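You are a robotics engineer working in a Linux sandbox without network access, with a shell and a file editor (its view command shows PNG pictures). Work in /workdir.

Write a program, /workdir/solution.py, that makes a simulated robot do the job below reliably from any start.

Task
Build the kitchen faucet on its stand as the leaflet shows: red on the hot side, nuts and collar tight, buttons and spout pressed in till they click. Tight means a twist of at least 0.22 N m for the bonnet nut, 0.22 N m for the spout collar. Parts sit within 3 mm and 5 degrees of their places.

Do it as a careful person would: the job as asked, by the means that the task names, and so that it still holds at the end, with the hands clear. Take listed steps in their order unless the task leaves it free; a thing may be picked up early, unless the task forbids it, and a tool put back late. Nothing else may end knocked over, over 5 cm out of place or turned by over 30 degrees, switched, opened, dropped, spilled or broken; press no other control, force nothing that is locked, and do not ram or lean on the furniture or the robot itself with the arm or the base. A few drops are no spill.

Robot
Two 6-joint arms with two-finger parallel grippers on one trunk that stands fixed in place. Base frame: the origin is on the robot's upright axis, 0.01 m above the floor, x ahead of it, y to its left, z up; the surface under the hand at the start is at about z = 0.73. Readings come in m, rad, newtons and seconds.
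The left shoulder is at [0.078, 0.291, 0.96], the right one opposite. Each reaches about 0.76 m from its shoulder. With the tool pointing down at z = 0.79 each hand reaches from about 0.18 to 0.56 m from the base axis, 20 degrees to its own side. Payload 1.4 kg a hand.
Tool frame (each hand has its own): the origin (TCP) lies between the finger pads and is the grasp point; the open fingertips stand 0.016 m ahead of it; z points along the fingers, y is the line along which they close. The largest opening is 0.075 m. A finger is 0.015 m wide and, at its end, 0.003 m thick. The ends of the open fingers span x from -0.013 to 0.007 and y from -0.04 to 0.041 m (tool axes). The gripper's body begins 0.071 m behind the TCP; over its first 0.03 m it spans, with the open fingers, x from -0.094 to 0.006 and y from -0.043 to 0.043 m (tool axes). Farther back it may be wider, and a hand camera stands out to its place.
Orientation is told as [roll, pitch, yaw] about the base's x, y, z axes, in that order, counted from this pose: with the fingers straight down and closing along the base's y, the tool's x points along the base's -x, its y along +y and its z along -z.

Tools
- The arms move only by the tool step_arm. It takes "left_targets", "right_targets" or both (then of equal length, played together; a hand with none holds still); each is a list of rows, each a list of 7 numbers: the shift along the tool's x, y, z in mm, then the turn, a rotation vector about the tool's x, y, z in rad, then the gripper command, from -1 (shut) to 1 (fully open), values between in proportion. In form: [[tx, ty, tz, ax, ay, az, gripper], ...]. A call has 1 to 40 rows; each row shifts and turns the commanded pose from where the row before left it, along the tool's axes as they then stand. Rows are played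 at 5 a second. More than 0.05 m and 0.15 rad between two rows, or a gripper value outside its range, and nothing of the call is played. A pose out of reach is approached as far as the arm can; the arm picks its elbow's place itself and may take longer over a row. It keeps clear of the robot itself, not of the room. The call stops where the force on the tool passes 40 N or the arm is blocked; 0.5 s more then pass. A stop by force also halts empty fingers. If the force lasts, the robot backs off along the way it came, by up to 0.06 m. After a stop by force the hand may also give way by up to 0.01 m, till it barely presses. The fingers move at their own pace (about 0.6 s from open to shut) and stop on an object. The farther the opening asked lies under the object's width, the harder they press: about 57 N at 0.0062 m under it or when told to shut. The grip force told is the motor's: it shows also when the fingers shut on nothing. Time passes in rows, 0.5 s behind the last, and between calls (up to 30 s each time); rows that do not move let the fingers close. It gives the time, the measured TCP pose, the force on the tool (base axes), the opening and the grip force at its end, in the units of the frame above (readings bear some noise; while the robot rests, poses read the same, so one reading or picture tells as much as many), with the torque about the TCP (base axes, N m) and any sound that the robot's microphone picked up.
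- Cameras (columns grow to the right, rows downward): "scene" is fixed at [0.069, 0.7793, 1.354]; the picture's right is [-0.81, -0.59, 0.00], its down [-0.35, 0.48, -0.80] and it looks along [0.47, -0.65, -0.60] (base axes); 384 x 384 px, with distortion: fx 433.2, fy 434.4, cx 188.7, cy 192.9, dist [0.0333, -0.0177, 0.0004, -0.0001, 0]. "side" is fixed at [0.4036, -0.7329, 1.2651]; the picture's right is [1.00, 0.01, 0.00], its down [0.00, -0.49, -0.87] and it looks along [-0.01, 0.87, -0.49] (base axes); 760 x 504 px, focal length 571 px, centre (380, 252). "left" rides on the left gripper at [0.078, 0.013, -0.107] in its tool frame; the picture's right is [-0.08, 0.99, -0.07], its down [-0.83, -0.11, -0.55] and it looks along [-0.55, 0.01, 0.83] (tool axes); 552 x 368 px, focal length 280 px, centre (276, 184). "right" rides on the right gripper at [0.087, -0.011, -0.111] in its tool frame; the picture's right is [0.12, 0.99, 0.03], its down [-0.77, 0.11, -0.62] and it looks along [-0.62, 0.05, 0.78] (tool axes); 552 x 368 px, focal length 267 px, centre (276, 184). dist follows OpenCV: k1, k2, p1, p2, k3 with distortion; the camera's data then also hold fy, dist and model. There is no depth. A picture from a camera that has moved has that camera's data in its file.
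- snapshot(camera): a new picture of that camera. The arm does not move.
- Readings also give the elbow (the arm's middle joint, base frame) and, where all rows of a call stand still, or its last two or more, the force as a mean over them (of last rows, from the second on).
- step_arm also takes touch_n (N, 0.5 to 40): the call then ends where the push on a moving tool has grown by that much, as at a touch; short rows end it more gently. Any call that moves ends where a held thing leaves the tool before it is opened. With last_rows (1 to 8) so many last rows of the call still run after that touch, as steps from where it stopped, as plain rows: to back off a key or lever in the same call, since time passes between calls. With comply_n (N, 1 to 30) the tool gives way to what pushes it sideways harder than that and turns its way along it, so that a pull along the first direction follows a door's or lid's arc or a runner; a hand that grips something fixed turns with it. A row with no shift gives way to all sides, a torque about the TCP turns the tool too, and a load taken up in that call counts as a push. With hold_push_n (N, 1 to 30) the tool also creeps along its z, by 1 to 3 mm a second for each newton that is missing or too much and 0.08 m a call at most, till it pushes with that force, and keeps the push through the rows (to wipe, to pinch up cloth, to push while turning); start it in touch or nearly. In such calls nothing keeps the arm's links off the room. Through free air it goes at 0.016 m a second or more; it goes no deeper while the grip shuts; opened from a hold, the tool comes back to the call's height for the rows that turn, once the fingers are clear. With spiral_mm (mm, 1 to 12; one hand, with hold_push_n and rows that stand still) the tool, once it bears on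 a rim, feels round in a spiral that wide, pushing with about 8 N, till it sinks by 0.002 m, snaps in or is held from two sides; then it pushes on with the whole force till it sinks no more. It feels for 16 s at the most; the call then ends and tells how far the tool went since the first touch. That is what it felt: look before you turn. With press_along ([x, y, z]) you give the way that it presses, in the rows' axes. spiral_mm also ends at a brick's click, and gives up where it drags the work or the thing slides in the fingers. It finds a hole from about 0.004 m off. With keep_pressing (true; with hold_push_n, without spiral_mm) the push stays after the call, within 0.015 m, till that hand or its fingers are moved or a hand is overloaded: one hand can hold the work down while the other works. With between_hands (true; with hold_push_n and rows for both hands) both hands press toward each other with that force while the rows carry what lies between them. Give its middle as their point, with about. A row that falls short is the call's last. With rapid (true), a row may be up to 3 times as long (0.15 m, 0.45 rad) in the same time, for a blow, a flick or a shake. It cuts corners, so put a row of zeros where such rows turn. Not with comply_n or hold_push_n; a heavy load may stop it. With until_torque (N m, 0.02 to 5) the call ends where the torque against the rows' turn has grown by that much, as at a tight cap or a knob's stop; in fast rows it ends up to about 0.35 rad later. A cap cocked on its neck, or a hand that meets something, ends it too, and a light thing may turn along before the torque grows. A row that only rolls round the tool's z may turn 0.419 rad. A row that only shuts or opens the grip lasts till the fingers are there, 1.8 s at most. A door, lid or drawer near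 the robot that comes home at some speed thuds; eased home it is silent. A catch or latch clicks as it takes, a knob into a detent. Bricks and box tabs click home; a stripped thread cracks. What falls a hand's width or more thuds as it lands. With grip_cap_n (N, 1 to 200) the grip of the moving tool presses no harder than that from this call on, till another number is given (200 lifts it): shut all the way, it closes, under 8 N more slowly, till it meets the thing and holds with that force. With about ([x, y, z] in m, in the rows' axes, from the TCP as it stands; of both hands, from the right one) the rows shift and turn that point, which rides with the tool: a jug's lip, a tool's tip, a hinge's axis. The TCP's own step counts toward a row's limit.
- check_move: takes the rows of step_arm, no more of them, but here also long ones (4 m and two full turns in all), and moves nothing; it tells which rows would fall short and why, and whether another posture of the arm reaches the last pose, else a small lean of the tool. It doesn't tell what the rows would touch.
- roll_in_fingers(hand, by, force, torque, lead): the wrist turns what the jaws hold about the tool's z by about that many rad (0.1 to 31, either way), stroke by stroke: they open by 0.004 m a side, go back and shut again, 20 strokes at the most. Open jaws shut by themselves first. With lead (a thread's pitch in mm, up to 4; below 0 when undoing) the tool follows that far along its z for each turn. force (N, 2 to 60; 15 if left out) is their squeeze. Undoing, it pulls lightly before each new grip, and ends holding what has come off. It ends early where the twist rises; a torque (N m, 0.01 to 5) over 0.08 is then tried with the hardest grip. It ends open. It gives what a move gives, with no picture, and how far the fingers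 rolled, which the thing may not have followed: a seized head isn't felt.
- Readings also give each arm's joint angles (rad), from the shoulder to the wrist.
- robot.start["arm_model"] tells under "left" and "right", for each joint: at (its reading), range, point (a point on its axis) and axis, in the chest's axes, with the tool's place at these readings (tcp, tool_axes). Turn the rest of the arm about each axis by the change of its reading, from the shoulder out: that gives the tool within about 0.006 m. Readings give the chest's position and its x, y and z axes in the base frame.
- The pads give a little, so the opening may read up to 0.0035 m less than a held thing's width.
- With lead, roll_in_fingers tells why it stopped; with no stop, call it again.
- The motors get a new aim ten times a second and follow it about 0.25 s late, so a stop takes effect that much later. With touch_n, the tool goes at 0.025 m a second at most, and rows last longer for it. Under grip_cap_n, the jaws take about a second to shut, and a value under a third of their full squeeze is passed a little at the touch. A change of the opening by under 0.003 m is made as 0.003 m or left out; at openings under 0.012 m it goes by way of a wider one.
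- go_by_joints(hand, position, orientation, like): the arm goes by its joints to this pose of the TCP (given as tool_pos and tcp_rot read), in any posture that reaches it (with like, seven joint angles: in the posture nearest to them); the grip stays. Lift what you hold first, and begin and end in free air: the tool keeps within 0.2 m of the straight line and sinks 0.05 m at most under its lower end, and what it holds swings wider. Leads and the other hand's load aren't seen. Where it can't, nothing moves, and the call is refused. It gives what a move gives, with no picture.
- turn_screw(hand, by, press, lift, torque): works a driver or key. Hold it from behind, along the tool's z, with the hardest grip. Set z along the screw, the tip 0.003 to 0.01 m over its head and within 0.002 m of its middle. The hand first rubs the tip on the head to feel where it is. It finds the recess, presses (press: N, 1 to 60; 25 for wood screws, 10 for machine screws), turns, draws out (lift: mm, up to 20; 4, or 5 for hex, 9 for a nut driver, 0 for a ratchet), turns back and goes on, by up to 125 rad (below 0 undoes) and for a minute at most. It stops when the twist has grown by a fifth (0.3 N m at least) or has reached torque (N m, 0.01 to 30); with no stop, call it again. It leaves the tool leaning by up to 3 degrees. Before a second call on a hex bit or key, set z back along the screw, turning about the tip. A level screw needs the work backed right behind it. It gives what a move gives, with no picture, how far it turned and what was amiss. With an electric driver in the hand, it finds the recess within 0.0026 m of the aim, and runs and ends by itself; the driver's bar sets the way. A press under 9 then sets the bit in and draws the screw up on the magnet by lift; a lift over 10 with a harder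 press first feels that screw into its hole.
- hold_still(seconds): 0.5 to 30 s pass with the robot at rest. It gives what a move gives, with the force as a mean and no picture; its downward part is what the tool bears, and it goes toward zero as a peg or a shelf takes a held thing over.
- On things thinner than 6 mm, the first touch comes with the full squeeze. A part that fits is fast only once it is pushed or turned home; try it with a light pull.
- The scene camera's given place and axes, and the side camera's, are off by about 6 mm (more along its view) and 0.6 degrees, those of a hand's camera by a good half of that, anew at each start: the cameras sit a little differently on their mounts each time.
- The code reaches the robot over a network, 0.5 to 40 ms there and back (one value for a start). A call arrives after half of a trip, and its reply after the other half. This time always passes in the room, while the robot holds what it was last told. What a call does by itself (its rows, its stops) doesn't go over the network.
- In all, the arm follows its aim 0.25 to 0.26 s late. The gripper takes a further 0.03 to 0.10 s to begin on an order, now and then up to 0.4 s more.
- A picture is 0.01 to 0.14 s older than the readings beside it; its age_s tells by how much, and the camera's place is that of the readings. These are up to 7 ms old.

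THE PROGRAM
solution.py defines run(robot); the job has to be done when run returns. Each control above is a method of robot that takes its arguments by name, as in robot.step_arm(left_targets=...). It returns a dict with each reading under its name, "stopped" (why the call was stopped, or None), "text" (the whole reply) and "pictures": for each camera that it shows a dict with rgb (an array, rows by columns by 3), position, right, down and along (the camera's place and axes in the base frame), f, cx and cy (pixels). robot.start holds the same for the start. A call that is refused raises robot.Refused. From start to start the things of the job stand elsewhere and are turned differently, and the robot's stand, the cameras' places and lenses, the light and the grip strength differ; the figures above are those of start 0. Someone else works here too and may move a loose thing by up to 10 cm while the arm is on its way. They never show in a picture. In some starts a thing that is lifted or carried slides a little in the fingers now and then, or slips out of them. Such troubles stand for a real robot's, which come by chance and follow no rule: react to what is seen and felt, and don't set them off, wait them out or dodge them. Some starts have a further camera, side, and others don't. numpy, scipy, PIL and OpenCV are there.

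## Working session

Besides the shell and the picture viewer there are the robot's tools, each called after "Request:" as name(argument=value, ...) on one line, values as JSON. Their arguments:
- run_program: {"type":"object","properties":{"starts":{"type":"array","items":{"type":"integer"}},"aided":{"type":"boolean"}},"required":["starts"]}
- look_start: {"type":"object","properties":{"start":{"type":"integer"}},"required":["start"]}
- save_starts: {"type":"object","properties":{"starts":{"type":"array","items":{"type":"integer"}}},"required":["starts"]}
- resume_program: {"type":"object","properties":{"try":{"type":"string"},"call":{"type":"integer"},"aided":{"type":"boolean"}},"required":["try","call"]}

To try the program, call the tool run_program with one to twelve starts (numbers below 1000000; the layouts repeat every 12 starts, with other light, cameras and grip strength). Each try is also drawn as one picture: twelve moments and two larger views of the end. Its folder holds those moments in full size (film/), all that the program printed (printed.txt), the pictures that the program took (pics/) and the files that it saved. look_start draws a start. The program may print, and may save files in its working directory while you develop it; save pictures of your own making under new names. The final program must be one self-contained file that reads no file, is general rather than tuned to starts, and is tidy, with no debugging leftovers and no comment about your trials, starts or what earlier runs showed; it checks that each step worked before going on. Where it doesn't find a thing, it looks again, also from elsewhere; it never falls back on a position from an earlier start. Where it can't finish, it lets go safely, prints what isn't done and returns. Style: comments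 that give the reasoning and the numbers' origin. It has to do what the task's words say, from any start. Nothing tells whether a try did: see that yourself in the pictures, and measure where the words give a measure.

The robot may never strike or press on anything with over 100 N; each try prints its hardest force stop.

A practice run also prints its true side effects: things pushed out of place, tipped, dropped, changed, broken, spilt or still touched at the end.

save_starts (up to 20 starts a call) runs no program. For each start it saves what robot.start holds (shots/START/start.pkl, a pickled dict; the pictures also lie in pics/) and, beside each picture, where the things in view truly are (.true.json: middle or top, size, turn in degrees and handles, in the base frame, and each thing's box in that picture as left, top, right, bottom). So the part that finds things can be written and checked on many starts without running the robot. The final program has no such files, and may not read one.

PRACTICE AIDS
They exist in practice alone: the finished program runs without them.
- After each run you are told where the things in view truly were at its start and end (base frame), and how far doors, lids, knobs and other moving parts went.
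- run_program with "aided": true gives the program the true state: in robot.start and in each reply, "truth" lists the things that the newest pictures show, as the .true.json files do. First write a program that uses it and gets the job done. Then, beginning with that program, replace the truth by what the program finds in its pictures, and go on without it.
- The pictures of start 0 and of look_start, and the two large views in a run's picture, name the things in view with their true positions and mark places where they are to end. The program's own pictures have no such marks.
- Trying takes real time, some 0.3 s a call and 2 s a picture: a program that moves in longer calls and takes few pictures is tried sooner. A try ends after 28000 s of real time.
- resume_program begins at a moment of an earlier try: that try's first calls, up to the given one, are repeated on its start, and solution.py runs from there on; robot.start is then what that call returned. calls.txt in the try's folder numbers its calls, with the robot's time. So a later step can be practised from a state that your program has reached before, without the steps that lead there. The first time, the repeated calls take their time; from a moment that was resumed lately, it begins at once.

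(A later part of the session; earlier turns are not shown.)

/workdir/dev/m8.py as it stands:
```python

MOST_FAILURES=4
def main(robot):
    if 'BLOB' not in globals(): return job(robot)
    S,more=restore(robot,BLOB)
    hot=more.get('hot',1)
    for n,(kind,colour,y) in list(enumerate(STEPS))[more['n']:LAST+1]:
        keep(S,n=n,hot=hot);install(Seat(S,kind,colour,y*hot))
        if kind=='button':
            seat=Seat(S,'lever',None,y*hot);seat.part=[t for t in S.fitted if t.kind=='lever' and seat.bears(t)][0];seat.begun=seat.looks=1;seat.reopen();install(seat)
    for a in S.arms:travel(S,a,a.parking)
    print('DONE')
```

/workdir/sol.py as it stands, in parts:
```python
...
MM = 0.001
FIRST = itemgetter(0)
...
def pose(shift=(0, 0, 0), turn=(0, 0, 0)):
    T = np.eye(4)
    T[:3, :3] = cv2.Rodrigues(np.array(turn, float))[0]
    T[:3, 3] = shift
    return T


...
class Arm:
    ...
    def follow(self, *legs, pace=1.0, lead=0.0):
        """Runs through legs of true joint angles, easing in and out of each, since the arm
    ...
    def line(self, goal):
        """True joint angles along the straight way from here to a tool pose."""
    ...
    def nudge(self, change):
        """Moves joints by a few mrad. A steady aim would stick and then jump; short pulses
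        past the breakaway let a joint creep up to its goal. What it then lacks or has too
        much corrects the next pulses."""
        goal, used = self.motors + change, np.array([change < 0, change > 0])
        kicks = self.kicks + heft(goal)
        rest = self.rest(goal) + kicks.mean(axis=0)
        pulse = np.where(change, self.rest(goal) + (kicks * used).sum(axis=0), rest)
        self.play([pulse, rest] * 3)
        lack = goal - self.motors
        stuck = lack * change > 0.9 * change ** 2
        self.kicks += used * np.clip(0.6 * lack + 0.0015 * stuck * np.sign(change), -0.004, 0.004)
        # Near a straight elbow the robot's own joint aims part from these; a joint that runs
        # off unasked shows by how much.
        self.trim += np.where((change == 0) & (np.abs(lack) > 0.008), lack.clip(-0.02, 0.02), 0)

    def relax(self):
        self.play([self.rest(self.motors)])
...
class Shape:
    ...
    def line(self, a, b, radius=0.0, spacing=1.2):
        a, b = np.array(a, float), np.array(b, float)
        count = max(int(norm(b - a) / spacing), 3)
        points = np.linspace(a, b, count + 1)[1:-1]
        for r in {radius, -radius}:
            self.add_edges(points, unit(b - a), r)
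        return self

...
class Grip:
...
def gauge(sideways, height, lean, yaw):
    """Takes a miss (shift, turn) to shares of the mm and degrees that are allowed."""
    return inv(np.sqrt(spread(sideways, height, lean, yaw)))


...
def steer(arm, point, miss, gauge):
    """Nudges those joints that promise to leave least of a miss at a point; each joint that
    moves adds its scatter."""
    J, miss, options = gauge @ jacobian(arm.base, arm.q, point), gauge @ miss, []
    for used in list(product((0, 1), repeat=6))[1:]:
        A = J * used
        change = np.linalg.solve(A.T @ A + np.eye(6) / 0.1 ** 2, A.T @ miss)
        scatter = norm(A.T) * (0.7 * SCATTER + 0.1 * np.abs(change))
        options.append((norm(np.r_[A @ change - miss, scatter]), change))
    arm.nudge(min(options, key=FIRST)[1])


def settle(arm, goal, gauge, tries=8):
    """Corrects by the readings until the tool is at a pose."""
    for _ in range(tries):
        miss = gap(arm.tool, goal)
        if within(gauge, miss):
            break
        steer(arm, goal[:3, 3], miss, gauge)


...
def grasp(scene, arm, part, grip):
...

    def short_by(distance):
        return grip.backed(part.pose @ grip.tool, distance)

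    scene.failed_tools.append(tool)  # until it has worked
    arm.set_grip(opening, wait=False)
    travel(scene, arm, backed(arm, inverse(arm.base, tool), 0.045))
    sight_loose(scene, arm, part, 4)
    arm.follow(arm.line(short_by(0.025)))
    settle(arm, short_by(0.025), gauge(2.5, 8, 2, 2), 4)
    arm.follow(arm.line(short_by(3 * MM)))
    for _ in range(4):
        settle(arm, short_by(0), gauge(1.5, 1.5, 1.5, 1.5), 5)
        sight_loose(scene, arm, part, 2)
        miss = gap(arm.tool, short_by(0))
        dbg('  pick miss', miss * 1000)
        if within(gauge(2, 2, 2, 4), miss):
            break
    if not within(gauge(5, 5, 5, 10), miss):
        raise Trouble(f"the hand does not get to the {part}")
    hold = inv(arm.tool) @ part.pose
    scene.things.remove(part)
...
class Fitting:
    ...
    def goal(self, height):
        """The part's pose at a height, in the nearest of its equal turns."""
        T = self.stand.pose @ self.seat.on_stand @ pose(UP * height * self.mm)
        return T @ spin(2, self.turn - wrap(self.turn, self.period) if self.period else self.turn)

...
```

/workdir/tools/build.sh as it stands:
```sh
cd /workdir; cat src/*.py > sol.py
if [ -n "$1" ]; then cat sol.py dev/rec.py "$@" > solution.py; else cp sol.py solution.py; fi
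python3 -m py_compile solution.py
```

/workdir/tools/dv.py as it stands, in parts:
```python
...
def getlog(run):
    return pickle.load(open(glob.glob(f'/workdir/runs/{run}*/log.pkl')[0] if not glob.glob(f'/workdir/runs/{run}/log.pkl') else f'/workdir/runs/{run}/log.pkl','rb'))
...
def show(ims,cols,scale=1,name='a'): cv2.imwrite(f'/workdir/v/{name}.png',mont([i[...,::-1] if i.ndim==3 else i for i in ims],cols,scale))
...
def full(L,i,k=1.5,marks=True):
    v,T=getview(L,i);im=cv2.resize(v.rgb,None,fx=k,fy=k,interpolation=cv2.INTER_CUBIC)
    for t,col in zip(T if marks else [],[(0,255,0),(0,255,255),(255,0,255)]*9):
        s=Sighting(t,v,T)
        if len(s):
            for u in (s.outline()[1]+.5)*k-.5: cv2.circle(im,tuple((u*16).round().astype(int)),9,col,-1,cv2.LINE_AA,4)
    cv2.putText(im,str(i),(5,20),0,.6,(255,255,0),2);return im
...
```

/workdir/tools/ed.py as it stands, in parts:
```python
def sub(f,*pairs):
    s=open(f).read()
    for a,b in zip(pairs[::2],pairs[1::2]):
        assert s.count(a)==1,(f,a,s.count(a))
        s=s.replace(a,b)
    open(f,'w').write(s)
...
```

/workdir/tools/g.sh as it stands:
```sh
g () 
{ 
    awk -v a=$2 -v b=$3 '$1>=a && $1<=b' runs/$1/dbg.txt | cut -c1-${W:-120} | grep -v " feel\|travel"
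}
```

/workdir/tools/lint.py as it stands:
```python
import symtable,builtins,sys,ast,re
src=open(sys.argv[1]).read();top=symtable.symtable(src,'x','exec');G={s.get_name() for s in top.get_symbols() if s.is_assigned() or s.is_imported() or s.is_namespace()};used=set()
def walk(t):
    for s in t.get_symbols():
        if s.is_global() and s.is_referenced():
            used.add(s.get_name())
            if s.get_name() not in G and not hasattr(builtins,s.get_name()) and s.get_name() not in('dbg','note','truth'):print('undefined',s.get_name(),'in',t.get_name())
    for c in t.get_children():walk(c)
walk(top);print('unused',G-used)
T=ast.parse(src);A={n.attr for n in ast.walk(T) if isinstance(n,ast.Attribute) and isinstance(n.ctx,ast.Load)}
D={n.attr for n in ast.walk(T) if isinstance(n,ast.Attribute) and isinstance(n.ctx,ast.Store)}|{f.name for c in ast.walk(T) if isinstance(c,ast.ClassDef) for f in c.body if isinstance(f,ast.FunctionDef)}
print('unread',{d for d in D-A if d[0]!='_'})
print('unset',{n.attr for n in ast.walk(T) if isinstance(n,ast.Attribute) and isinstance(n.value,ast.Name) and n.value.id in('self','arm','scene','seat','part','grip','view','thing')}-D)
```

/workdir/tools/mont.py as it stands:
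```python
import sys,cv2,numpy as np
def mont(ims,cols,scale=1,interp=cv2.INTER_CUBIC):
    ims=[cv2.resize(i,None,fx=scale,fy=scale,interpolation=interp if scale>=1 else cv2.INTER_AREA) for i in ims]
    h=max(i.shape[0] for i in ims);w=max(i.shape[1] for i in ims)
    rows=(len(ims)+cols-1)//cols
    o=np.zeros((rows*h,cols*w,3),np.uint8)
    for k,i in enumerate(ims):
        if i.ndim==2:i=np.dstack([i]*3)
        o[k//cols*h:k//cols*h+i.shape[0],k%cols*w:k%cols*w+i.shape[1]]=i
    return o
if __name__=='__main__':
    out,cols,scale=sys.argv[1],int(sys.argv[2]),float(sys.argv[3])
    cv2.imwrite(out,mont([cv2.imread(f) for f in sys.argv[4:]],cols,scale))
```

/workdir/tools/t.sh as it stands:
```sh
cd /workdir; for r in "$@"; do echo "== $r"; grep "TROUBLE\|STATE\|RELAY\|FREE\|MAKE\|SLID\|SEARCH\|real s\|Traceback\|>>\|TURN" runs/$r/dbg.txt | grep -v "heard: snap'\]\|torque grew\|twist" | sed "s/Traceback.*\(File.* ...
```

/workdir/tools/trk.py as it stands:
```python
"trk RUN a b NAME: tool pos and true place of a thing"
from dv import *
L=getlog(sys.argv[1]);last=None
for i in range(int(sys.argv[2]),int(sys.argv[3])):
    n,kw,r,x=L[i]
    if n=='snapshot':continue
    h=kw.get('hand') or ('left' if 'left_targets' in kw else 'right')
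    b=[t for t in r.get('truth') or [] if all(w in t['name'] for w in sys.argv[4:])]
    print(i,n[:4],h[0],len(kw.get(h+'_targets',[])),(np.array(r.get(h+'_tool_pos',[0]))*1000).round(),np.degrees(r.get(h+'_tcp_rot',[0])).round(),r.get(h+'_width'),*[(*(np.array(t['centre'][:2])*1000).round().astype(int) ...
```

```bash
cd /workdir && cat > /tmp/e2.py <<'E'
from ed import *
sub('src/20_arm.py','''        much corrects the next pulses."""''','''        much corrects the next pulses. False if something holds the fingertips back."""''',
'''lack.clip(-0.02, 0.02), 0)
''','''lack.clip(-0.02, 0.02), 0)
        return np.abs(lack[3:5]).max() < 0.04
''')
sub('src/80_hand.py','''    arm.nudge(min(options, key=FIRST)[1])''','''    return arm.nudge(min(options, key=FIRST)[1])''',
'''    """Corrects by the readings until the tool is at a pose."""''','''    """Corrects by the readings until the tool is at a pose. False if it is held back."""''',
'''        steer(arm, goal[:3, 3], miss, gauge)
''','''        if not steer(arm, goal[:3, 3], miss, gauge):
            return False
    return True
''','''    arm.follow(arm.line(short_by(0.025)))
    settle(arm, short_by(0.025), gauge(2.5, 8, 2, 2), 4)
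    arm.follow(arm.line(short_by(3 * MM)))
    for _ in range(4):
        settle(arm, short_by(0), gauge(1.5, 1.5, 1.5, 1.5), 5)
''','''    down = False
    for _ in range(4):
        if not down:  # at first, and again if a finger has come down on the part
            arm.follow(arm.line(short_by(0.025)))
            settle(arm, short_by(0.025), gauge(2, 8, 2, 2), 4)
            arm.follow(arm.line(short_by(3 * MM)))
        down = settle(arm, short_by(0), gauge(1.5, 1.5, 1.5, 1.5), 5)
''')
E
PYTHONPATH=tools python3 /tmp/e2.py && tools/build.sh dev/m8.py && python3 tools/lint.py sol.py | head; sed -n 135,400p src/85_fitting.py
```

```text
undefined traceback in install
undefined keep in run
unused {'run'}
unread set()
unset set()
        stand_merit = self.sight_stand(view)
        note(view, self.part, self.stand)
        self.sight = unit(self.part.place - view.eye)
        self.part.pose = moved(self.part.pose, self.sight * self.farther * MM)
        self.hold = inv(view.tool) @ self.part.pose
        dbg(f'  look {merit:.2f} {stand_merit:.2f} h {self.height:.1f}', gap(self.part.pose, self.goal(self.height))[:2] * 1000, (gap(self.part.pose, self.goal(self.height))[3:] * 1000).astype(int))

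    def learn(self, farther, doubt):
        """Takes in a measurement, good to so many mm, of how much farther off the part is."""
        share = self.doubt ** 2 / (self.doubt ** 2 + doubt ** 2)
        self.farther, self.doubt = self.farther + share * farther, doubt * np.sqrt(share)
        self.part.pose = moved(self.part.pose, self.sight * share * farther * MM)
        self.hold = inv(self.arm.tool) @ self.part.pose

    def look_across(self):
        """The other hand's camera tells how far off the part is."""
        scene, bulk = self.seat.scene, bulk_of(self.arm)
        scene.things += [bulk, self.part]
        try:
            views = look_at(scene, self.part.place, 2, slope=60, across=self.sight)
        finally:
            del scene.things[-2:]
        self.look()
        along = np.r_[self.sight * 3 * MM, 0, 0, 0]
        for view in views:
            stand, seen = self.built.at(self.built.pose), copy(self.part)
            stand_merit = fit(stand, [view], spread(3, 2.5, 0.6, 0.4), [bulk, seen])
            view.pose = self.stand.pose @ inv(stand.pose) @ view.pose
            merit = fit(seen, [view], np.outer(along, along) + spread(0.5, 0.5, 0.7, 1),
                        [bulk, self.stand])
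            note(view, seen, self.stand); dbg(f'ACROSS {merit:.2f} {stand_merit:.2f}', round(self.farther, 1), gap(self.part.pose, seen.pose) * 1000, round((seen.place - self.part.place) @ self.sight / MM, 1), round(unit(seen.place - view.eye) @ self.sight, 2))
            if merit > 0.8 * LEAST_MERIT[seen.kind]:
                self.learn((seen.place - self.part.place) @ self.sight / MM,
                           0.7 / norm(np.cross(self.sight, unit(seen.place - view.eye))))

    def move(self, height, pace=0.5):
        self.arm.follow(self.arm.line(self.goal(height) @ inv(self.hold)), pace=pace)
        self.look()

    def arc(self):
        """The part's shift and turn as the shoulder alone lifts it, and the shoulder's turn,
        per metre of height. One joint moves much more truly than six."""
        way = jacobian(self.arm.base, self.arm.q, self.part.place)[:, 1]
        return way / way[2], np.eye(6)[1] / way[2]

    def aim(self, edge):
        """Holds the part where the shoulder alone will lower it past an edge."""
        play = 0.9 if self.part.kind in ("nut", "bell", "lever") else 0.55
        for _ in range(10):
            arc = self.arc()[0]
            miss = gap(self.part.pose, self.goal(edge)) + arc * 5 * MM
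            allowed = gauge(play, 3, 1.2, 0.3 if self.part.kind == "plate" else 1.5) \
                @ (np.eye(6) - np.outer(arc * [1, 1, 0, 1, 1, 1], np.eye(6)[2]))
            if within(allowed, miss):
                return
            if within(gauge(7, 7, 3, 3), miss):
                steer(self.arm, self.part.place, miss, allowed)
                self.look()
            else:
                self.move(edge + 7)

    def dip(self, height):
        """Lowers the part toward a height with the shoulder alone."""
        arm, turn = self.arm, self.arc()[1] * (height - self.height) * self.mm
        rest = arm.rest(arm.motors)
        arm.play([rest + t * turn + lead * np.sign(turn) for t in np.linspace(0.2, 1, 5)
                  for lead in (BREAKAWAY, FRICTION / 2)])
        self.look()

    def touched(self, edge):
        """The part rests on an edge, so its height is known, and with that how far off it is."""
        self.learn(np.clip(edge - self.height, -4, 4) / self.sight[2], 1 / abs(self.sight[2]))

    def feel(self, force=2.5, strokes=16):
        """Slides the part to and fro under a light push, mostly along the line of sight and
        ever wider, till it seems to sink. The wrist does it in single pulses, whose lead follows
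        from how far the last ones got."""
        arm, kind, middle = self.arm, self.part.kind, self.goal(self.height)
        along, start, q = unit(self.sight * [1, 1, 0]), arm.motors, arm.q
        down = arm.effort(q, -UP * force, self.part.place)
        down[1] = FRICTION[1] + max(down[1], -4 * MM * self.arc()[1][1])
        ease = (down + 1.4 * FRICTION) * np.eye(6)[1]
        twist = 0.06 * (kind in ("cartridge", "lever"))  # these are keyed
        J = jacobian(arm.base, q, self.part.place) * [0, 0, 0, 1, 1, 1]
        lifts = J[2]  # what the shoulder has to make up for, or the part would jam
        J = (J - np.outer(self.arc()[0], lifts))[[0, 1, 5]]
        J[2] *= bool(self.period)
        leads = np.full((2, 6), 0.025 + 0.012 * force) * [1, 1, 1, 1, 1, 0.4]
        for k in range(self.strokes, self.strokes + strokes):
            spoke = 1.8 * along * np.cos(2.75 * k) + 0.9 * np.cross(UP, along) * np.sin(2.75 * k)
            goal = moved(middle, np.r_[spoke * min(1 + k / 25, 2.5) * MM, UP * twist * np.sin(1.1 * k)])
            miss = gap(forward(arm.base, q + arm.motors - start) @ self.hold, goal)
            dbg('   feel', (miss - gap(middle, goal))[[0, 1, 2, 5]] * 1000, (leads[:, 3:].ravel() * 1000).astype(int))
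            if miss[2] > 2.5 * MM:
                break
            change, before = np.linalg.pinv(J) @ miss[[0, 1, 5]], arm.motors
            used = np.array([change < -0.0015, change > 0.0015])
            rest = arm.rest(np.r_[start[:3], before[3:]]) + down
            eased = rest - ease * (lifts @ change < -0.1 * norm(miss[:2]))
            arm.play([eased, eased + 2 * change + np.diff(leads * used, axis=0)[0], rest + change])
            lack = (change - arm.motors + before) * np.sign(change)
            leads = np.clip(leads + used * np.clip(1.5 * lack, -0.015, 0.015), 0.015, 0.13)
            self.strokes += 1
        self.look()

    def press(self, force):
        arm = self.arm
        rest, lead = arm.rest(arm.motors), arm.effort(arm.q, -UP * force, self.part.place)
        with suppress(Trouble):  # a stop on force: the look tells how far it got
            arm.play([rest + lead * t for t in np.linspace(0, 1, 9)[1:]])
        arm.relax()
        self.look()
        dbg('PRESS', force, round(self.height, 1), truth(self.part))

    def pass_edge(self, edge):
        """True if the part gets past an edge. A push fit goes no farther by itself, so there
        only a push tells."""
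        pushed, kind = self.part.kind in PUSHED, self.part.kind
        past = edge - min(9 if kind == "cartridge" and self.can_push else 3, 0.55 * edge)
        if self.height > edge + 9:
            self.move(edge + 3)
        lowest = np.inf
        for felt in range(6):
            if self.height > past:
                self.dip(edge - 7)
                dbg('DIP', edge, round(self.height - edge, 1), round(self.farther, 1), truth(self.part))
            # One that stops too high is aimed wrongly, and a push would tip it in the fingers.
            if pushed and past < self.height < edge + 2 + felt:
                self.press(min(24 + 7 * felt, 38) if self.can_push else 6)
            if self.height < past or self.seat.clicked:
                return True
            if felt > 1 and self.height > lowest - 0.8:
                break
            if not felt:
                self.touched(edge)
            lowest = min(lowest, self.height)
            self.feel()
            dbg('FELT', edge, round(self.height - edge, 1), round(self.farther, 1), truth(self.part))
        return self.height < past

    def enter(self):
        """Gets the part past the edges on which it may come to rest."""
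        seat = self.seat
        self.look()
        if self.height < seat.edges[-1] - 3:
            return
        if self.height > seat.clear > seat.edges[0]:
            settle(self.arm, self.goal(seat.clear + 8) @ inv(self.hold), gauge(2, 6, 1.5, 3), 3)
        for again in range(4):
            self.aim(seat.edges[0])
            if again or self.part.kind == "spout":  # that one is seen level, so no touch tells
                self.look_across()
                self.aim(seat.edges[0])
            if all(self.pass_edge(edge) for edge in seat.edges):
                return
            self.move(seat.edges[0] + 8)
        raise Trouble(f"the {self.part} does not go on")

    def square_up(self):
        """Sets the part upright and turns it the right way. False if the arm does not go so far."""
        for left in range(4, -1, -1):
            turn = wrap(self.turn, PERIODS.get(self.part.kind, 1e-9))
            upright = self.goal(self.height)
            upright = upright @ spin(2, yaw_of(inv(upright) @ self.part.pose))
            lean = norm(gap(upright, self.part.pose)[3:]) * (left > 2)
            q = inverse(self.arm.base, upright @ spin(2, np.linspace(0, -turn, 9)[1:]) @ inv(self.hold))
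            q = q[np.minimum.accumulate(self.arm.slack(q)) > 0]
            if max(abs(turn), 0.7 * lean) < np.radians(1.5) or not len(q) or not left:
                return abs(turn) < np.radians(3)
            self.arm.follow(q, pace=0.4)
            self.look()
            dbg('SWING', round(np.degrees(self.turn), 1), truth(self.part))

    def home(self):
        """Takes the part the rest of the way down, or as far as its thread."""
        kind = self.part.kind
        end = THREAD * (kind in THREADED)
        for _ in range(4):
            if kind != "cartridge" and self.height > end + 6:
                self.move(max(end - 2, self.height - 15), pace=0.3)
        if kind in PUSHED and not self.can_push:
            return
        for again, force in enumerate((28, 35, 42) if kind in PUSHED else (8, 10, 12)):
            if again and kind != "spout":
                self.strokes = 0
                self.feel(6, 6)
            if (again or kind in PERIODS) and not self.square_up() and kind == "spout":
                return
            self.press(force)
            if self.seat.clicked if kind in CLICKING else self.height < end + 2.2:
                return
        if kind in CLICKING or self.height > end + 7:
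            raise Trouble(f"the {self.part} does not go home")

    def sight_fitted(self):
        """Looks at the part, out of the fingers, on its seat's axis."""
        view, heights = self.arm.look(), np.arange(THREAD + 1)
        self.part.pose = self.goal(self.height)
        self.sight_stand(view)
        wholes = [self.stand.carrying(self.part.at(self.goal(height))) for height in heights]
        best = np.argmax([fit(whole, [view], spread(0.7, 0.7, 0.2, 0.2)) for whole in wholes])
        self.stand.pose = wholes[best].pose
        self.part.pose = self.goal(heights[best])
        note(view, self.part, self.stand); dbg(f'  fitted h {self.height:.0f}', truth(self.part))

    def regrip(self):
        """Takes the part anew, with the hand turned back as far as it has room to go. Returns
        the aims for a clockwise stroke."""
        arm = self.arm
        arm.relax()
        arm.set_grip(self.grip.width + 0.012)
        if not arm.aim_known:
            arm.fix_aim()
        turns = spin(2, np.arange(-24, 25) * 0.13 + arm.q[0])

        def tools(axis):
            return axis @ spin(2, -yaw_of(axis)) @ turns @ self.grip.tool

        skin = hand_skin(arm, round(arm.width / MM))
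        room = self.seat.scene.clearance(np.array(
            [apply(tool, skin[skin[:, 2] < -0.045]) for tool in tools(self.seat.pose)]))
        q = inverse(arm.base, tools(self.goal(np.clip(self.height, 0, THREAD))))
        runs = ndimage.label((arm.slack(q) > 0.13) & (room > 0.01))[0]
        if np.sum(runs > 0) < 5:
            raise Trouble(f"there is no room to turn the {self.part}")
        now = np.nanargmin(np.where(runs, norm(q - arm.q), np.nan))
        end, begin = np.flatnonzero(runs == runs[now])[[0, -1]]
        arm.follow(q[now:begin + 1])
        self.sight_fitted()
        stroke = tools(self.part.pose)[end:begin + 1][::-1]
        settle(arm, stroke[0], gauge(1.5, 2, 1.5, 5), 4)
        arm.set_grip(0, grip_cap_n=200)
        q = inverse(arm.base, stroke)
        q = q[np.isfinite(q).all(axis=1)]
        return arm.aims_along(arm.motors + q - q[:1])

    def tighten(self):
        """The thread has three turns; a stroke makes up to half of one. Each begins with a short
        turn and a pause, in which the twist is read. Where the twist rises later on, the stroke
        stops, since turning on would roll the fingers off the part."""
        arm, twists = self.arm, [0]
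        arm.load = None
        for _ in range(40):
            aims = self.regrip() + arm.effort(arm.q, -UP * 3) * [1, 1, 1, 0, 0, 0]
            for k in range(min(3, len(aims))):
                arm.play(aims[[k, k, k]])
                twists.append(arm.twist)
                dbg('TWIST', k, arm.twist, (arm.aim - arm.motors) * 1000, arm.width)
                if twists[-1] > TIGHT + WRIST_FRICTION:
                    return
                if twists[-1] < WRIST_FRICTION:
                    break
            with suppress(Trouble):
                arm.play(np.r_[aims[k + 1:], aims[-1:]], until_torque=TIGHT)
        raise Trouble(f"the {self.part} does not get tight")

    def finish(self):
        """Fits the part and lets go of it."""
        self.enter()
        self.home()
        if self.part.kind in THREADED:
            self.tighten()
        self.part.pose = self.built.pose @ inv(self.stand.pose) @ self.goal(self.height)
        self.seat.scene.things.append(self.part)
        let_go(self.arm)
```

```bash
cd /workdir && tools/build.sh dev/m8.py
```

```text
(no output)
```

Request:
run_program(starts=[97,99,102,103,93], aided=true)

```text
start 97: the program ran to its end; ended at 1942 s after 1065 calls; force stops 1, the hardest at 40 N; side effects: none; picture: runs/042_start97/film.png
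truly, at the start (base frame, m): deck plate middle [0.61, 0.042, 0.752], turned -86.0 degrees; hot cartridge middle [0.429, 0.201, 0.765], turned -2.0 degrees; trim bell middle [0.409, 0.427, 0.751], turned 92.0 degrees; faucet lever middle [0.658, -0.171, 0.742], turned -84.0 degrees; cold cartridge middle [0.384, 0.284, 0.765], turned -174.0 degrees; trim bell middle [0.438, -0.297, 0.751], turned 77.0 degrees; faucet lever middle [0.35, 0.061, 0.742], turned 110.0 degrees; bonnet nut middle [0.697, 0.403, 0.743], turned 101.0 degrees; hot button middle [0.474, 0.266, 0.74], turned 54.0 degrees; bonnet nut middle [0.5, 0.319, 0.743], turned 116.0 degrees; cold button middle [0.447, 0.291, 0.74], turned -150.0 degrees; spout collar middle [0.39, -0.174, 0.747], turned -42.0 degrees; gooseneck spout middle [0.571, -0.304, 0.825], turned 175.0 degrees
truly, at the end (base frame, m): deck plate middle [0.487, 0.071, 0.782], turned -95.0 degrees; hot cartridge middle [0.497, 0.171, 0.813], turned -97.0 degrees; trim bell middle [0.496, 0.171, 0.805], turned 85.0 degrees; faucet lever middle [0.478, -0.056, 0.83], turned -95.0 degrees; cold cartridge middle [0.479, -0.031, 0.813], turned 85.0 degrees; trim bell middle [0.479, -0.032, 0.805], turned 102.0 degrees; faucet lever middle [0.5, 0.197, 0.83], turned 83.0 degrees; bonnet nut middle [0.497, 0.171, 0.802], turned 86.0 degrees; hot button middle [0.497, 0.171, 0.844], turned 6.0 degrees; bonnet nut middle [0.48, -0.031, 0.802], turned 80.0 degrees; cold button middle [0.479, -0.031, 0.844], turned 175.0 degrees; spout collar middle [0.488, 0.07, 0.801], turned -20.0 degrees; gooseneck spout middle [0.435, 0.075, 0.877], turned -96.0 degrees
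The faucet is built.

start 99: the program ran to its end; ended at 1486 s after 786 calls; force stops 0; side effects: none; picture: runs/042_start99/film.png
truly, at the start (base frame, m): deck plate middle [0.531, 0.289, 0.752], turned -90.0 degrees; hot cartridge middle [0.607, 0.372, 0.765], turned 170.0 degrees; trim bell middle [0.672, 0.034, 0.751], turned 127.0 degrees; faucet lever middle [0.314, 0.079, 0.742], turned -91.0 degrees; cold cartridge middle [0.431, 0.639, 0.765], turned 96.0 degrees; trim bell middle [0.441, -0.047, 0.751], turned 40.0 degrees; faucet lever middle [0.415, 0.039, 0.742], turned 138.0 degrees; bonnet nut middle [0.343, 0.565, 0.743], turned 118.0 degrees; hot button middle [0.369, 0.495, 0.74], turned -111.0 degrees; bonnet nut middle [0.286, 0.497, 0.743], turned 91.0 degrees; spout collar middle [0.513, 0.659, 0.747], turned -130.0 degrees; gooseneck spout middle [0.581, -0.045, 0.826], turned -170.0 degrees
truly, at the end (base frame, m): deck plate middle [0.403, 0.295, 0.782], turned -80.0 degrees; hot cartridge middle [0.386, 0.394, 0.813], turned 98.0 degrees; trim bell middle [0.386, 0.394, 0.805], turned -179.0 degrees; faucet lever middle [0.382, 0.419, 0.83], turned 99.0 degrees; cold cartridge middle [0.422, 0.194, 0.813], turned -81.0 degrees; trim bell middle [0.421, 0.194, 0.805], turned 112.0 degrees; faucet lever middle [0.426, 0.169, 0.83], turned -81.0 degrees; bonnet nut middle [0.387, 0.394, 0.802], turned 84.0 degrees; hot button middle [0.386, 0.394, 0.844], turned -114.0 degrees; bonnet nut middle [0.422, 0.194, 0.802], turned 12.0 degrees; cold button middle [0.422, 0.194, 0.844], turned 123.0 degrees; spout collar middle [0.404, 0.294, 0.801], turned 172.0 degrees; gooseneck spout middle [0.351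, 0.285, 0.877], turned -80.0 degrees
The faucet is built.

start 102: the program ran to its end; ended at 1969 s after 1095 calls; force stops 0; side effects: none; picture: runs/042_start102/film.png
truly, at the start (base frame, m): deck plate middle [0.603, 0.185, 0.75], turned -83.0 degrees; hot cartridge middle [0.498, 0.541, 0.761], turned -74.0 degrees; trim bell middle [0.593, -0.006, 0.748], turned -61.0 degrees; faucet lever middle [0.527, -0.087, 0.74], turned 110.0 degrees; cold cartridge middle [0.353, 0.611, 0.761], turned 47.0 degrees; trim bell middle [0.409, 0.004, 0.748], turned 49.0 degrees; faucet lever middle [0.447, -0.287, 0.74], turned -91.0 degrees; bonnet nut middle [0.505, 0.349, 0.741], turned 167.0 degrees; hot button middle [0.554, 0.126, 0.738], turned 56.0 degrees; bonnet nut middle [0.355, 0.338, 0.741], turned 152.0 degrees; cold button middle [0.277, 0.36, 0.738], turned -150.0 degrees; spout collar middle [0.627, 0.563, 0.745], turned -63.0 degrees; gooseneck spout middle [0.573, -0.187, 0.818], turned 176.0 degrees
truly, at the end (base frame, m): deck plate middle [0.482, 0.187, 0.778], turned -94.0 degrees; hot cartridge middle [0.49, 0.283, 0.806], turned -95.0 degrees; trim bell middle [0.476, 0.094, 0.799], turned -19.0 degrees; faucet lever middle [0.491, 0.307, 0.822], turned 85.0 degrees; cold cartridge middle [0.477, 0.094, 0.806], turned -94.0 degrees; trim bell middle [0.489, 0.283, 0.799], turned 116.0 degrees; faucet lever middle [0.475, 0.07, 0.822], turned -94.0 degrees; bonnet nut middle [0.49, 0.283, 0.796], turned 125.0 degrees; hot button middle [0.49, 0.283, 0.835], turned 112.0 degrees; bonnet nut middle [0.477, 0.093, 0.796], turned -163.0 degrees; cold button middle [0.477, 0.094, 0.835], turned 133.0 degrees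; spout collar middle [0.483, 0.188, 0.795], turned 11.0 degrees; gooseneck spout middle [0.433, 0.192, 0.866], turned -94.0 degrees
The faucet is built.

start 103: the program ran to its end; ended at 1994 s after 1133 calls; force stops 0; side effects: none; picture: runs/042_start103/film.png
truly, at the start (base frame, m): deck plate middle [0.642, 0.163, 0.748], turned -106.0 degrees; hot cartridge middle [0.305, 0.312, 0.761], turned 32.0 degrees; trim bell middle [0.403, -0.267, 0.747], turned -63.0 degrees; faucet lever middle [0.484, -0.065, 0.738], turned -160.0 degrees; cold cartridge middle [0.417, 0.324, 0.761], turned -42.0 degrees; trim bell middle [0.713, -0.057, 0.747], turned -67.0 degrees; faucet lever middle [0.427, 0.136, 0.738], turned -99.0 degrees; bonnet nut middle [0.507, 0.425, 0.739], turned 148.0 degrees; hot button middle [0.537, 0.506, 0.736], turned 69.0 degrees; bonnet nut middle [0.408, 0.391, 0.739], turned -39.0 degrees; cold button middle [0.677, 0.365, 0.736], turned 146.0 degrees; spout collar middle [0.362, 0.2, 0.743], turned 5.0 degrees; gooseneck spout middle [0.603, -0.183, 0.821], turned 176.0 degrees
truly, at the end (base frame, m): deck plate middle [0.514, 0.188, 0.778], turned -94.0 degrees; hot cartridge middle [0.522, 0.29, 0.809], turned 85.0 degrees; trim bell middle [0.508, 0.09, 0.801], turned 9.0 degrees; faucet lever middle [0.505, 0.063, 0.826], turned -96.0 degrees; cold cartridge middle [0.508, 0.089, 0.809], turned -96.0 degrees; trim bell middle [0.523, 0.291, 0.801], turned 77.0 degrees; faucet lever middle [0.524, 0.315, 0.826], turned 85.0 degrees; bonnet nut middle [0.522, 0.29, 0.798], turned -70.0 degrees; hot button middle [0.522, 0.29, 0.84], turned 35.0 degrees; bonnet nut middle [0.508, 0.088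, 0.798], turned 74.0 degrees; cold button middle [0.508, 0.089, 0.84], turned 6.0 degrees; spout collar middle [0.515, 0.189, 0.797], turned 175.0 degrees; gooseneck spout middle [0.462, 0.193, 0.873], turned -94.0 degrees
The faucet is built.

start 93: the program ran to its end; ended at 2897 s after 1321 calls; force stops 0; side effects: none; picture: runs/042_start93/film.png
truly, at the start (base frame, m): deck plate middle [0.568, 0.212, 0.755], turned -68.0 degrees; hot cartridge middle [0.351, 0.159, 0.766], turned -27.0 degrees; trim bell middle [0.668, -0.101, 0.753], turned -179.0 degrees; faucet lever middle [0.355, -0.13, 0.745], turned 175.0 degrees; cold cartridge middle [0.512, 0.358, 0.766], turned 135.0 degrees; trim bell middle [0.505, -0.02, 0.753], turned 15.0 degrees; faucet lever middle [0.293, 0.062, 0.745], turned 148.0 degrees; bonnet nut middle [0.657, 0.495, 0.746], turned 137.0 degrees; hot button middle [0.359, 0.283, 0.743], turned -88.0 degrees; bonnet nut middle [0.287, 0.276, 0.746], turned -135.0 degrees; cold button middle [0.439, 0.441, 0.743], turned -74.0 degrees; spout collar middle [0.384, 0.38, 0.75], turned -108.0 degrees; gooseneck spout middle [0.621, -0.146, 0.824], turned -171.0 degrees
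truly, at the end (base frame, m): deck plate middle [0.447, 0.2, 0.783], turned -81.0 degrees; hot cartridge middle [0.434, 0.293, 0.811], turned -82.0 degrees; trim bell middle [0.464, 0.105, 0.804], turned -110.0 degrees; faucet lever middle [0.467, 0.081, 0.828], turned -81.0 degrees; cold cartridge middle [0.464, 0.105, 0.811], turned 99.0 degrees; trim bell middle [0.434, 0.293, 0.804], turned 40.0 degrees; faucet lever middle [0.433, 0.317, 0.828], turned 93.0 degrees; bonnet nut middle [0.464, 0.104, 0.801], turned 30.0 degrees; hot button middle [0.434, 0.293, 0.841], turned -110.0 degrees; bonnet nut middle [0.434, 0.293, 0.801], turned -152.0 degrees; cold button middle [0.464, 0.105, 0.841], turned -110.0 degrees; spout collar middle [0.449, 0.199, 0.801], turned 117.0 degrees; gooseneck spout middle [0.49, 0.304, 0.777], turned 13.0 degrees
Stopped, since the spout is not to be found. Not fitted: spout.
```

```bash
cd /workdir && W=130 tools/t.sh $(ls runs | tail -5)
```

```text
== 042_start102
65 #0 65 RELAY [477.3 233.9] left 20 3.0 8.8
126 #1 142 TROUBLE the red cartridge has slipped
180 #2 215 #3 398 #4 508 #5 508 RELAY [412. 472.] left 40 3.0 0.5
655 #6 655 RELAY [380. -88.] right 35 0.1 0.9
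716 #7 749 #8 749 RELAY [380. -72.] left 40 0.2 0.5
859 #9 900 #10 900 FREE 3.6 left 36 [22.9 -26.5 0. ] 0.86
914 SLIDE [22.9 -26.5 0. ] [30. -28.5 0. ]
957 #11 998 #12 1095 real s 2348
== 042_start103
65 #0 65 RELAY [509.5 238.6] left 35 3.9 8.5
136 #1 185 #2 235 #3 335 #4 428 #5 535 #6 535 RELAY [316. 88.] right 55 1.8 0.5
616 #7 616 RELAY [348. -56.] right -5 0.0 1.0
674 #8 674 RELAY [316. 88.] left 50 3.1 0.7
765 SLID 0.53 0.60 [-0.7 -0.9 0.8 -41.6 18.6 -28.8]
777 #9 818 #10 851 #11 851 RELAY [348. 376.] left 45 4.1 4.1
880 TROUBLE the hand does not get to the blue button
883 FREE 1.9 left 36 [19.9 -1.5 0. ] 0.9
895 SLIDE [19.9 -1.5 0. ] [26.4 1.7 0. ]
896 RELAY [348. 376.] left 45 0.5 4.1
948 TROUBLE the hand does not get to the blue button
1024 #12 1133 real s 2303
== 042_start93
65 #0 114 #1 149 #2 183 #3 183 RELAY [396. -72.] left 35 2.1 1.1
306 #4 407 #5 506 #6 548 #7 548 MAKE WAY 1.3 right 55 -70.0
564 RELAY [396. -72.] right 50 0.9 0.8
626 #8 662 #9 698 #10 698 RELAY [316. -40.] left 35 0.2 3.0
756 #11 786 #12 868 TROUBLE the spout is not seen on its seat
880 SEARCH [('spout', None)] [436.8 190.6]
892 SEARCH [('spout', None)] [436.8 330.6]
904 SEARCH [('spout', None)] [496.8 70.6]
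916 SEARCH [('spout', None)] [480. 480.]
928 SEARCH [('spout', None)] [420. 180.]
940 SEARCH [('spout', None)] [400. 300.]
952 SEARCH [('spout', None)] [480. 80.]
964 SEARCH [('spout', None)] [520. 420.]
976 SEARCH [('spout', None)] [600. -200.]
988 SEARCH [('spout', None)] [480. 140.]
1002 SEARCH [('spout', None)] [420. 100.]
1025 TROUBLE the spout is not to be found
1028 SEARCH [('spout', None)] [436.8 190.6]
1040 SEARCH [('spout', None)] [456.8 330.6]
1052 SEARCH [('spout', None)] [516.8 50.6]
1063 SEARCH [('spout', None)] [440. 300.]
1076 SEARCH [('spout', None)] [420. 160.]
1087 SEARCH [('spout', None)] [520. 460.]
1099 SEARCH [('spout', None)] [480. 80.]
1111 SEARCH [('spout', None)] [600. -200.]
1127 SEARCH [('spout', None)] [460. 220.]
1139 SEARCH [('spout', None)] [80. 500.]
1148 SEARCH [('spout', None)] [400. 240.]
1164 TROUBLE the spout is not to be found
1167 SEARCH [('spout', None)] [436.8 190.6]
1180 SEARCH [('spout', None)] [436.8 330.6]
1192 SEARCH [('spout', None)] [496.8 70.6]
1204 SEARCH [('spout', None)] [480. 480.]
1216 SEARCH [('spout', None)] [420. 180.]
1228 SEARCH [('spout', None)] [400. 300.]
1240 SEARCH [('spout', None)] [480. 80.]
1252 SEARCH [('spout', None)] [520. 420.]
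1264 SEARCH [('spout', None)] [600. -200.]
1276 SEARCH [('spout', None)] [480. 140.]
1290 SEARCH [('spout', None)] [420. 100.]
1314 TROUBLE the spout is not to be found
1321 real s 2926
== 042_start97
65 #0 65 RELAY [495. 119.1] left 20 6.5 8.9
133 #1 133 RELAY [508. 408.] left 45 1.3 2.3
194 #2 259 >> ['stopped in row 8 (left hand): the force on the tool passed its limit at 40 N (the readings are from after the stop); the 
271 #3 271 RELAY [508. 408.] left 45 4.4 0.9
288 >> ['stopped in row 6 (left hand): the held thing left the tool; the commanded pose is now the measured one']
288 TROUBLE stopped in row 6 (left hand): the held thing left the tool; the commanded pose is now the measured one
291 SEARCH [('nut', None)] [635.9 388.2]
301 RELAY [508. 408.] left 35 2.1 0.9
410 #4 425 >> ['stopped in row 5 (left hand): the held thing left the tool; the commanded pose is now the measured one']
425 TROUBLE stopped in row 5 (left hand): the held thing left the tool; the commanded pose is now the measured one
428 SEARCH [('nut', None)] [522.2 321.5]
566 #5 668 #6 703 #7 741 #8 755 SLID 0.54 0.60 [0. 0.1 0. 6.2 -7. 19.1]
763 SLID 0.54 0.60 [0.1 -0.1 -0. -2.5 -9.4 15.8]
766 SLID 0.54 0.60 [0. -0. 0. -0.6 -7.9 16.9]
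773 #9 773 MAKE WAY 4.0 right 60 -45.0
788 RELAY [444. -216.] right 50 3.9 0.7
870 #10 910 #11 965 #12 1044 SLID 0.44 0.52 [1. -1.6 0.9 -10.7 -5.5 2.2]
1065 real s 2228
== 042_start99
65 #0 100 #1 154 #2 189 #3 215 SLID 0.59 0.72 [0.7 0. -0.5 11.5 -37. 10.7]
272 #4 359 #5 459 #6 459 RELAY [348. 584.] left 55 0.9 0.3
513 #7 544 #8 595 #9 626 #10 656 #11 690 #12 786 real s 1763
```

```bash
cd /workdir && . tools/g.sh && g 042_start93 786 870 | cut -c1-170
```

```text
786 SIDE 0.66 [-0.8 -0.4 0.8 15.2 13.6 -0.1] ('T', 467, 81, 82, -81.0, 1)
786 HOME [0.1 -1.8 0. 1.2 0.6 -11.8]
786 STATE {'n': 12, 'hot': 1}
786 None
786 PART spout 4.2 ('right', 60)
791 loose spout 0.61 [1.6 -0.4 -2.4 -20.2 -26. -15.4]
798 loose spout 0.52 [0.8 0.1 -4.1 3.1 15.9 2.7]
798 pick miss [2.6 -0.4 -4.1 -11.5 26. -15.6]
804 loose spout 0.47 [0.5 0.6 1.3 -3.2 -9.1 0.4]
804 pick miss [0.7 1.4 0.9 -2.4 34.2 -11.2]
805 width 0.0182 0.018197224704371254
806 lift [0. 0. 50.] [-3.2 -2.4 39.4]
807 held 0.31 [2.2 0.1 -1.1 2.7 8. 2.8]
809 look 0.30 0.50 h 40.6 [0.6 8.7] [-2 10 0]
813 look 0.29 0.48 h 29.5 [-2.1 3.3] [3 -3 0]
815 look 0.29 0.50 h 28.4 [-0.6 0.8] [-2 -8 0]
817 look 0.31 0.50 h 30.1 [-1.5 -0.7] [-9 -4 0]
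819 look 0.31 0.49 h 30.5 [-0.4 0.3] [-12 2 0]
821 look 0.32 0.50 h 28.8 [0.6 -0.3] [-13 -2 0]
823 look 0.32 0.49 h 29.2 [-0.3 0.2] [-14 8 0]
825 look 0.32 0.50 h 30.0 [-0.3 -0.2] [-17 8 0]
827 look 0.32 0.50 h 30.0 [-0.2 -0.1] [-17 6 0]
829 look 0.32 0.49 h 28.9 [-1.8 -2.1] [-17 -6 0]
831 look 0.33 0.50 h 28.9 [-0.9 -2.3] [-14 -9 0]
842 look 0.33 0.50 h 28.9 [-0.9 -2.1] [-15 -8 0]
842 ACROSS 0.33 0.60 0.5 [1. 4.9 -0.8 -23.3 15. -11.1] 5.1 -0.1
842 ACROSS 0.27 0.56 5.0 [0.8 2.6 -0.6 3.4 16.4 -0.7] 2.8 0.35
844 look 0.31 0.49 h 27.3 [-1.5 -2. ] [10 0 0]
846 look 0.30 0.49 h 29.9 [-2.4 -1.2] [9 11 0]
848 look 0.31 0.50 h 29.5 [-1. -1.3] [7 -6 0]
850 look 0.30 0.48 h 19.1 [0.1 -1.1] [33 -12 0]
850 DIP 24 -4.9 6.2 ('T', 427, 246, 63, -154.0, 10)
852 look 0.30 0.45 h 18.5 [-2.8 -5.3] [-38 24 0]
854 look 0.31 0.46 h 18.3 [-3.5 -5.3] [-31 17 0]
856 look 0.31 0.46 h 18.1 [-3.6 -4.8] [-26 9 0]
858 look 0.29 0.44 h 17.9 [-4.4 -6.5] [-24 14 0]
868 SIDE 0.15 [0.1 -0. -4.6 15.2 -24.8 -1290.7] ('T', 490, 304, 1, 13.0, 103)
868 TROUBLE the spout is not seen on its seat
```

```bash
cd /workdir && cat > /tmp/f.py <<'E'
from dv import *
L=getlog(sys.argv[1]);show([full(L,int(i),1.0) for i in sys.argv[2:]],2)
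E
grep -n snapshot runs/042_start93/calls.txt | sed -n '/^83[0-9]\|^84[0-3]/p' | cut -c1-80; ./py /tmp/f.py 042_start93 791 804 807 831 848 850; ./py tools/trk.py 042_start93 790 860 spout | cut -c1-200 | head -30
```

```text
831:831 1508.8 s snapshot
834:834 1513.6 s snapshot
839:839 1522.8 s snapshot
842:842 1527.6 s snapshot
790 step r 32 [ 582. -187.  828.] [  6. -62. -20.] 0.0386 (449, 199, 788, 117.0, 0) (674, -172, 738, 119.0, 1)
792 step r 7 [ 599. -190.  815.] [  5. -64. -20.] 0.0386 (449, 199, 788, 117.0, 0) (674, -172, 738, 119.0, 1)
793 step r 7 [ 618. -195.  808.] [  5. -64. -20.] 0.0386 (449, 199, 788, 117.0, 0) (674, -172, 738, 119.0, 1)
794 step r 6 [ 622. -197.  808.] [  8. -65. -22.] 0.0386 (449, 199, 788, 117.0, 0) (674, -172, 738, 119.0, 1)
795 step r 6 [ 621. -196.  806.] [  7. -65. -21.] 0.0386 (449, 199, 788, 117.0, 0) (674, -172, 738, 119.0, 1)
796 step r 6 [ 620. -197.  804.] [  7. -64. -21.] 0.0386 (449, 199, 788, 117.0, 0) (674, -172, 738, 119.0, 1)
797 step r 6 [ 620. -196.  805.] [  8. -64. -21.] 0.0386 (449, 199, 788, 117.0, 0) (674, -172, 738, 119.0, 1)
799 step r 6 [ 621. -196.  796.] [  6. -65. -20.] 0.0386 (449, 199, 788, 117.0, 0) (674, -172, 738, 119.0, 1)
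800 step r 6 [ 621. -196.  798.] [  7. -65. -20.] 0.0386 (449, 199, 788, 117.0, 0) (674, -172, 738, 119.0, 1)
801 step r 6 [ 621. -196.  799.] [  7. -65. -20.] 0.0386 (449, 199, 788, 117.0, 0) (674, -172, 738, 119.0, 1)
802 step r 6 [ 623. -196.  801.] [  7. -65. -21.] 0.0386 (449, 199, 788, 117.0, 0) (674, -172, 738, 119.0, 1)
803 step r 6 [ 623. -197.  801.] [  7. -65. -21.] 0.0386 (449, 199, 788, 117.0, 0) (674, -172, 738, 119.0, 1)
805 step r 1 [ 623. -197.  802.] [  8. -66. -21.] 0.0182 (449, 199, 788, 117.0, 0) (674, -173, 739, 120.0, 1)
806 step r 12 [ 622. -198.  844.] [  7. -65. -21.] 0.0182 (449, 199, 788, 117.0, 0) (672, -173, 777, 120.0, 2)
808 step r 29 [440. 194. 901.] [ -1. -66.  71.] 0.0182 (449, 199, 788, 117.0, 0) (427, 242, 819, -155.0, 8)
810 step r 6 [440. 199. 895.] [  0. -66.  70.] 0.0182 (449, 199, 788, 117.0, 0) (429, 246, 813, -155.0, 8)
811 step r 6 [442. 200. 896.] [  0. -67.  69.] 0.0182 (449, 199, 788, 117.0, 0) (431, 247, 815, -155.0, 8)
812 step r 7 [442. 200. 891.] [  0. -66.  70.] 0.0182 (449, 199, 788, 117.0, 0) (431, 247, 809, -155.0, 9)
814 step r 6 [440. 201. 890.] [  1. -66.  69.] 0.0182 (449, 199, 788, 117.0, 0) (429, 248, 809, -155.0, 8)
816 step r 6 [441. 202. 892.] [  1. -67.  70.] 0.0182 (449, 199, 788, 117.0, 0) (430, 249, 811, -155.0, 8)
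818 step r 6 [441. 202. 892.] [  1. -67.  69.] 0.0182 (449, 199, 788, 117.0, 0) (429, 249, 811, -154.0, 8)
820 step r 6 [441. 202. 890.] [  1. -67.  69.] 0.0182 (449, 199, 788, 117.0, 0) (429, 249, 810, -154.0, 8)
822 step r 6 [441. 202. 891.] [  0. -67.  71.] 0.0182 (449, 199, 788, 117.0, 0) (429, 249, 810, -154.0, 8)
824 step r 6 [442. 203. 892.] [  1. -67.  70.] 0.0182 (449, 199, 788, 117.0, 0) (429, 250, 811, -154.0, 8)
826 step r 6 [443. 202. 891.] [  1. -67.  70.] 0.0182 (449, 199, 788, 117.0, 0) (429, 250, 811, -154.0, 8)
828 step r 6 [444. 203. 891.] [  1. -67.  70.] 0.0182 (449, 199, 788, 117.0, 0) (430, 250, 810, -154.0, 7)
830 step r 6 [442. 203. 891.] [  1. -67.  70.] 0.0182 (449, 199, 788, 117.0, 0) (429, 250, 810, -154.0, 8)
832 go_b l 0 [ 223.  517. 1040.] [  3. -12.  49.] 0.0034 (449, 199, 788, 117.0, 0) (429, 250, 810, -154.0, 8)
833 step l 16 [351. 321. 891.] [-23. -19.  18.] 0.0034 (449, 199, 788, 117.0, 0) (429, 250, 810, -154.0, 8)
835 go_b l 0 [351. 322. 891.] [-23. -19.  18.] 0.0034 (449, 199, 788, 117.0, 0) (429, 250, 810, -154.0, 8)
```

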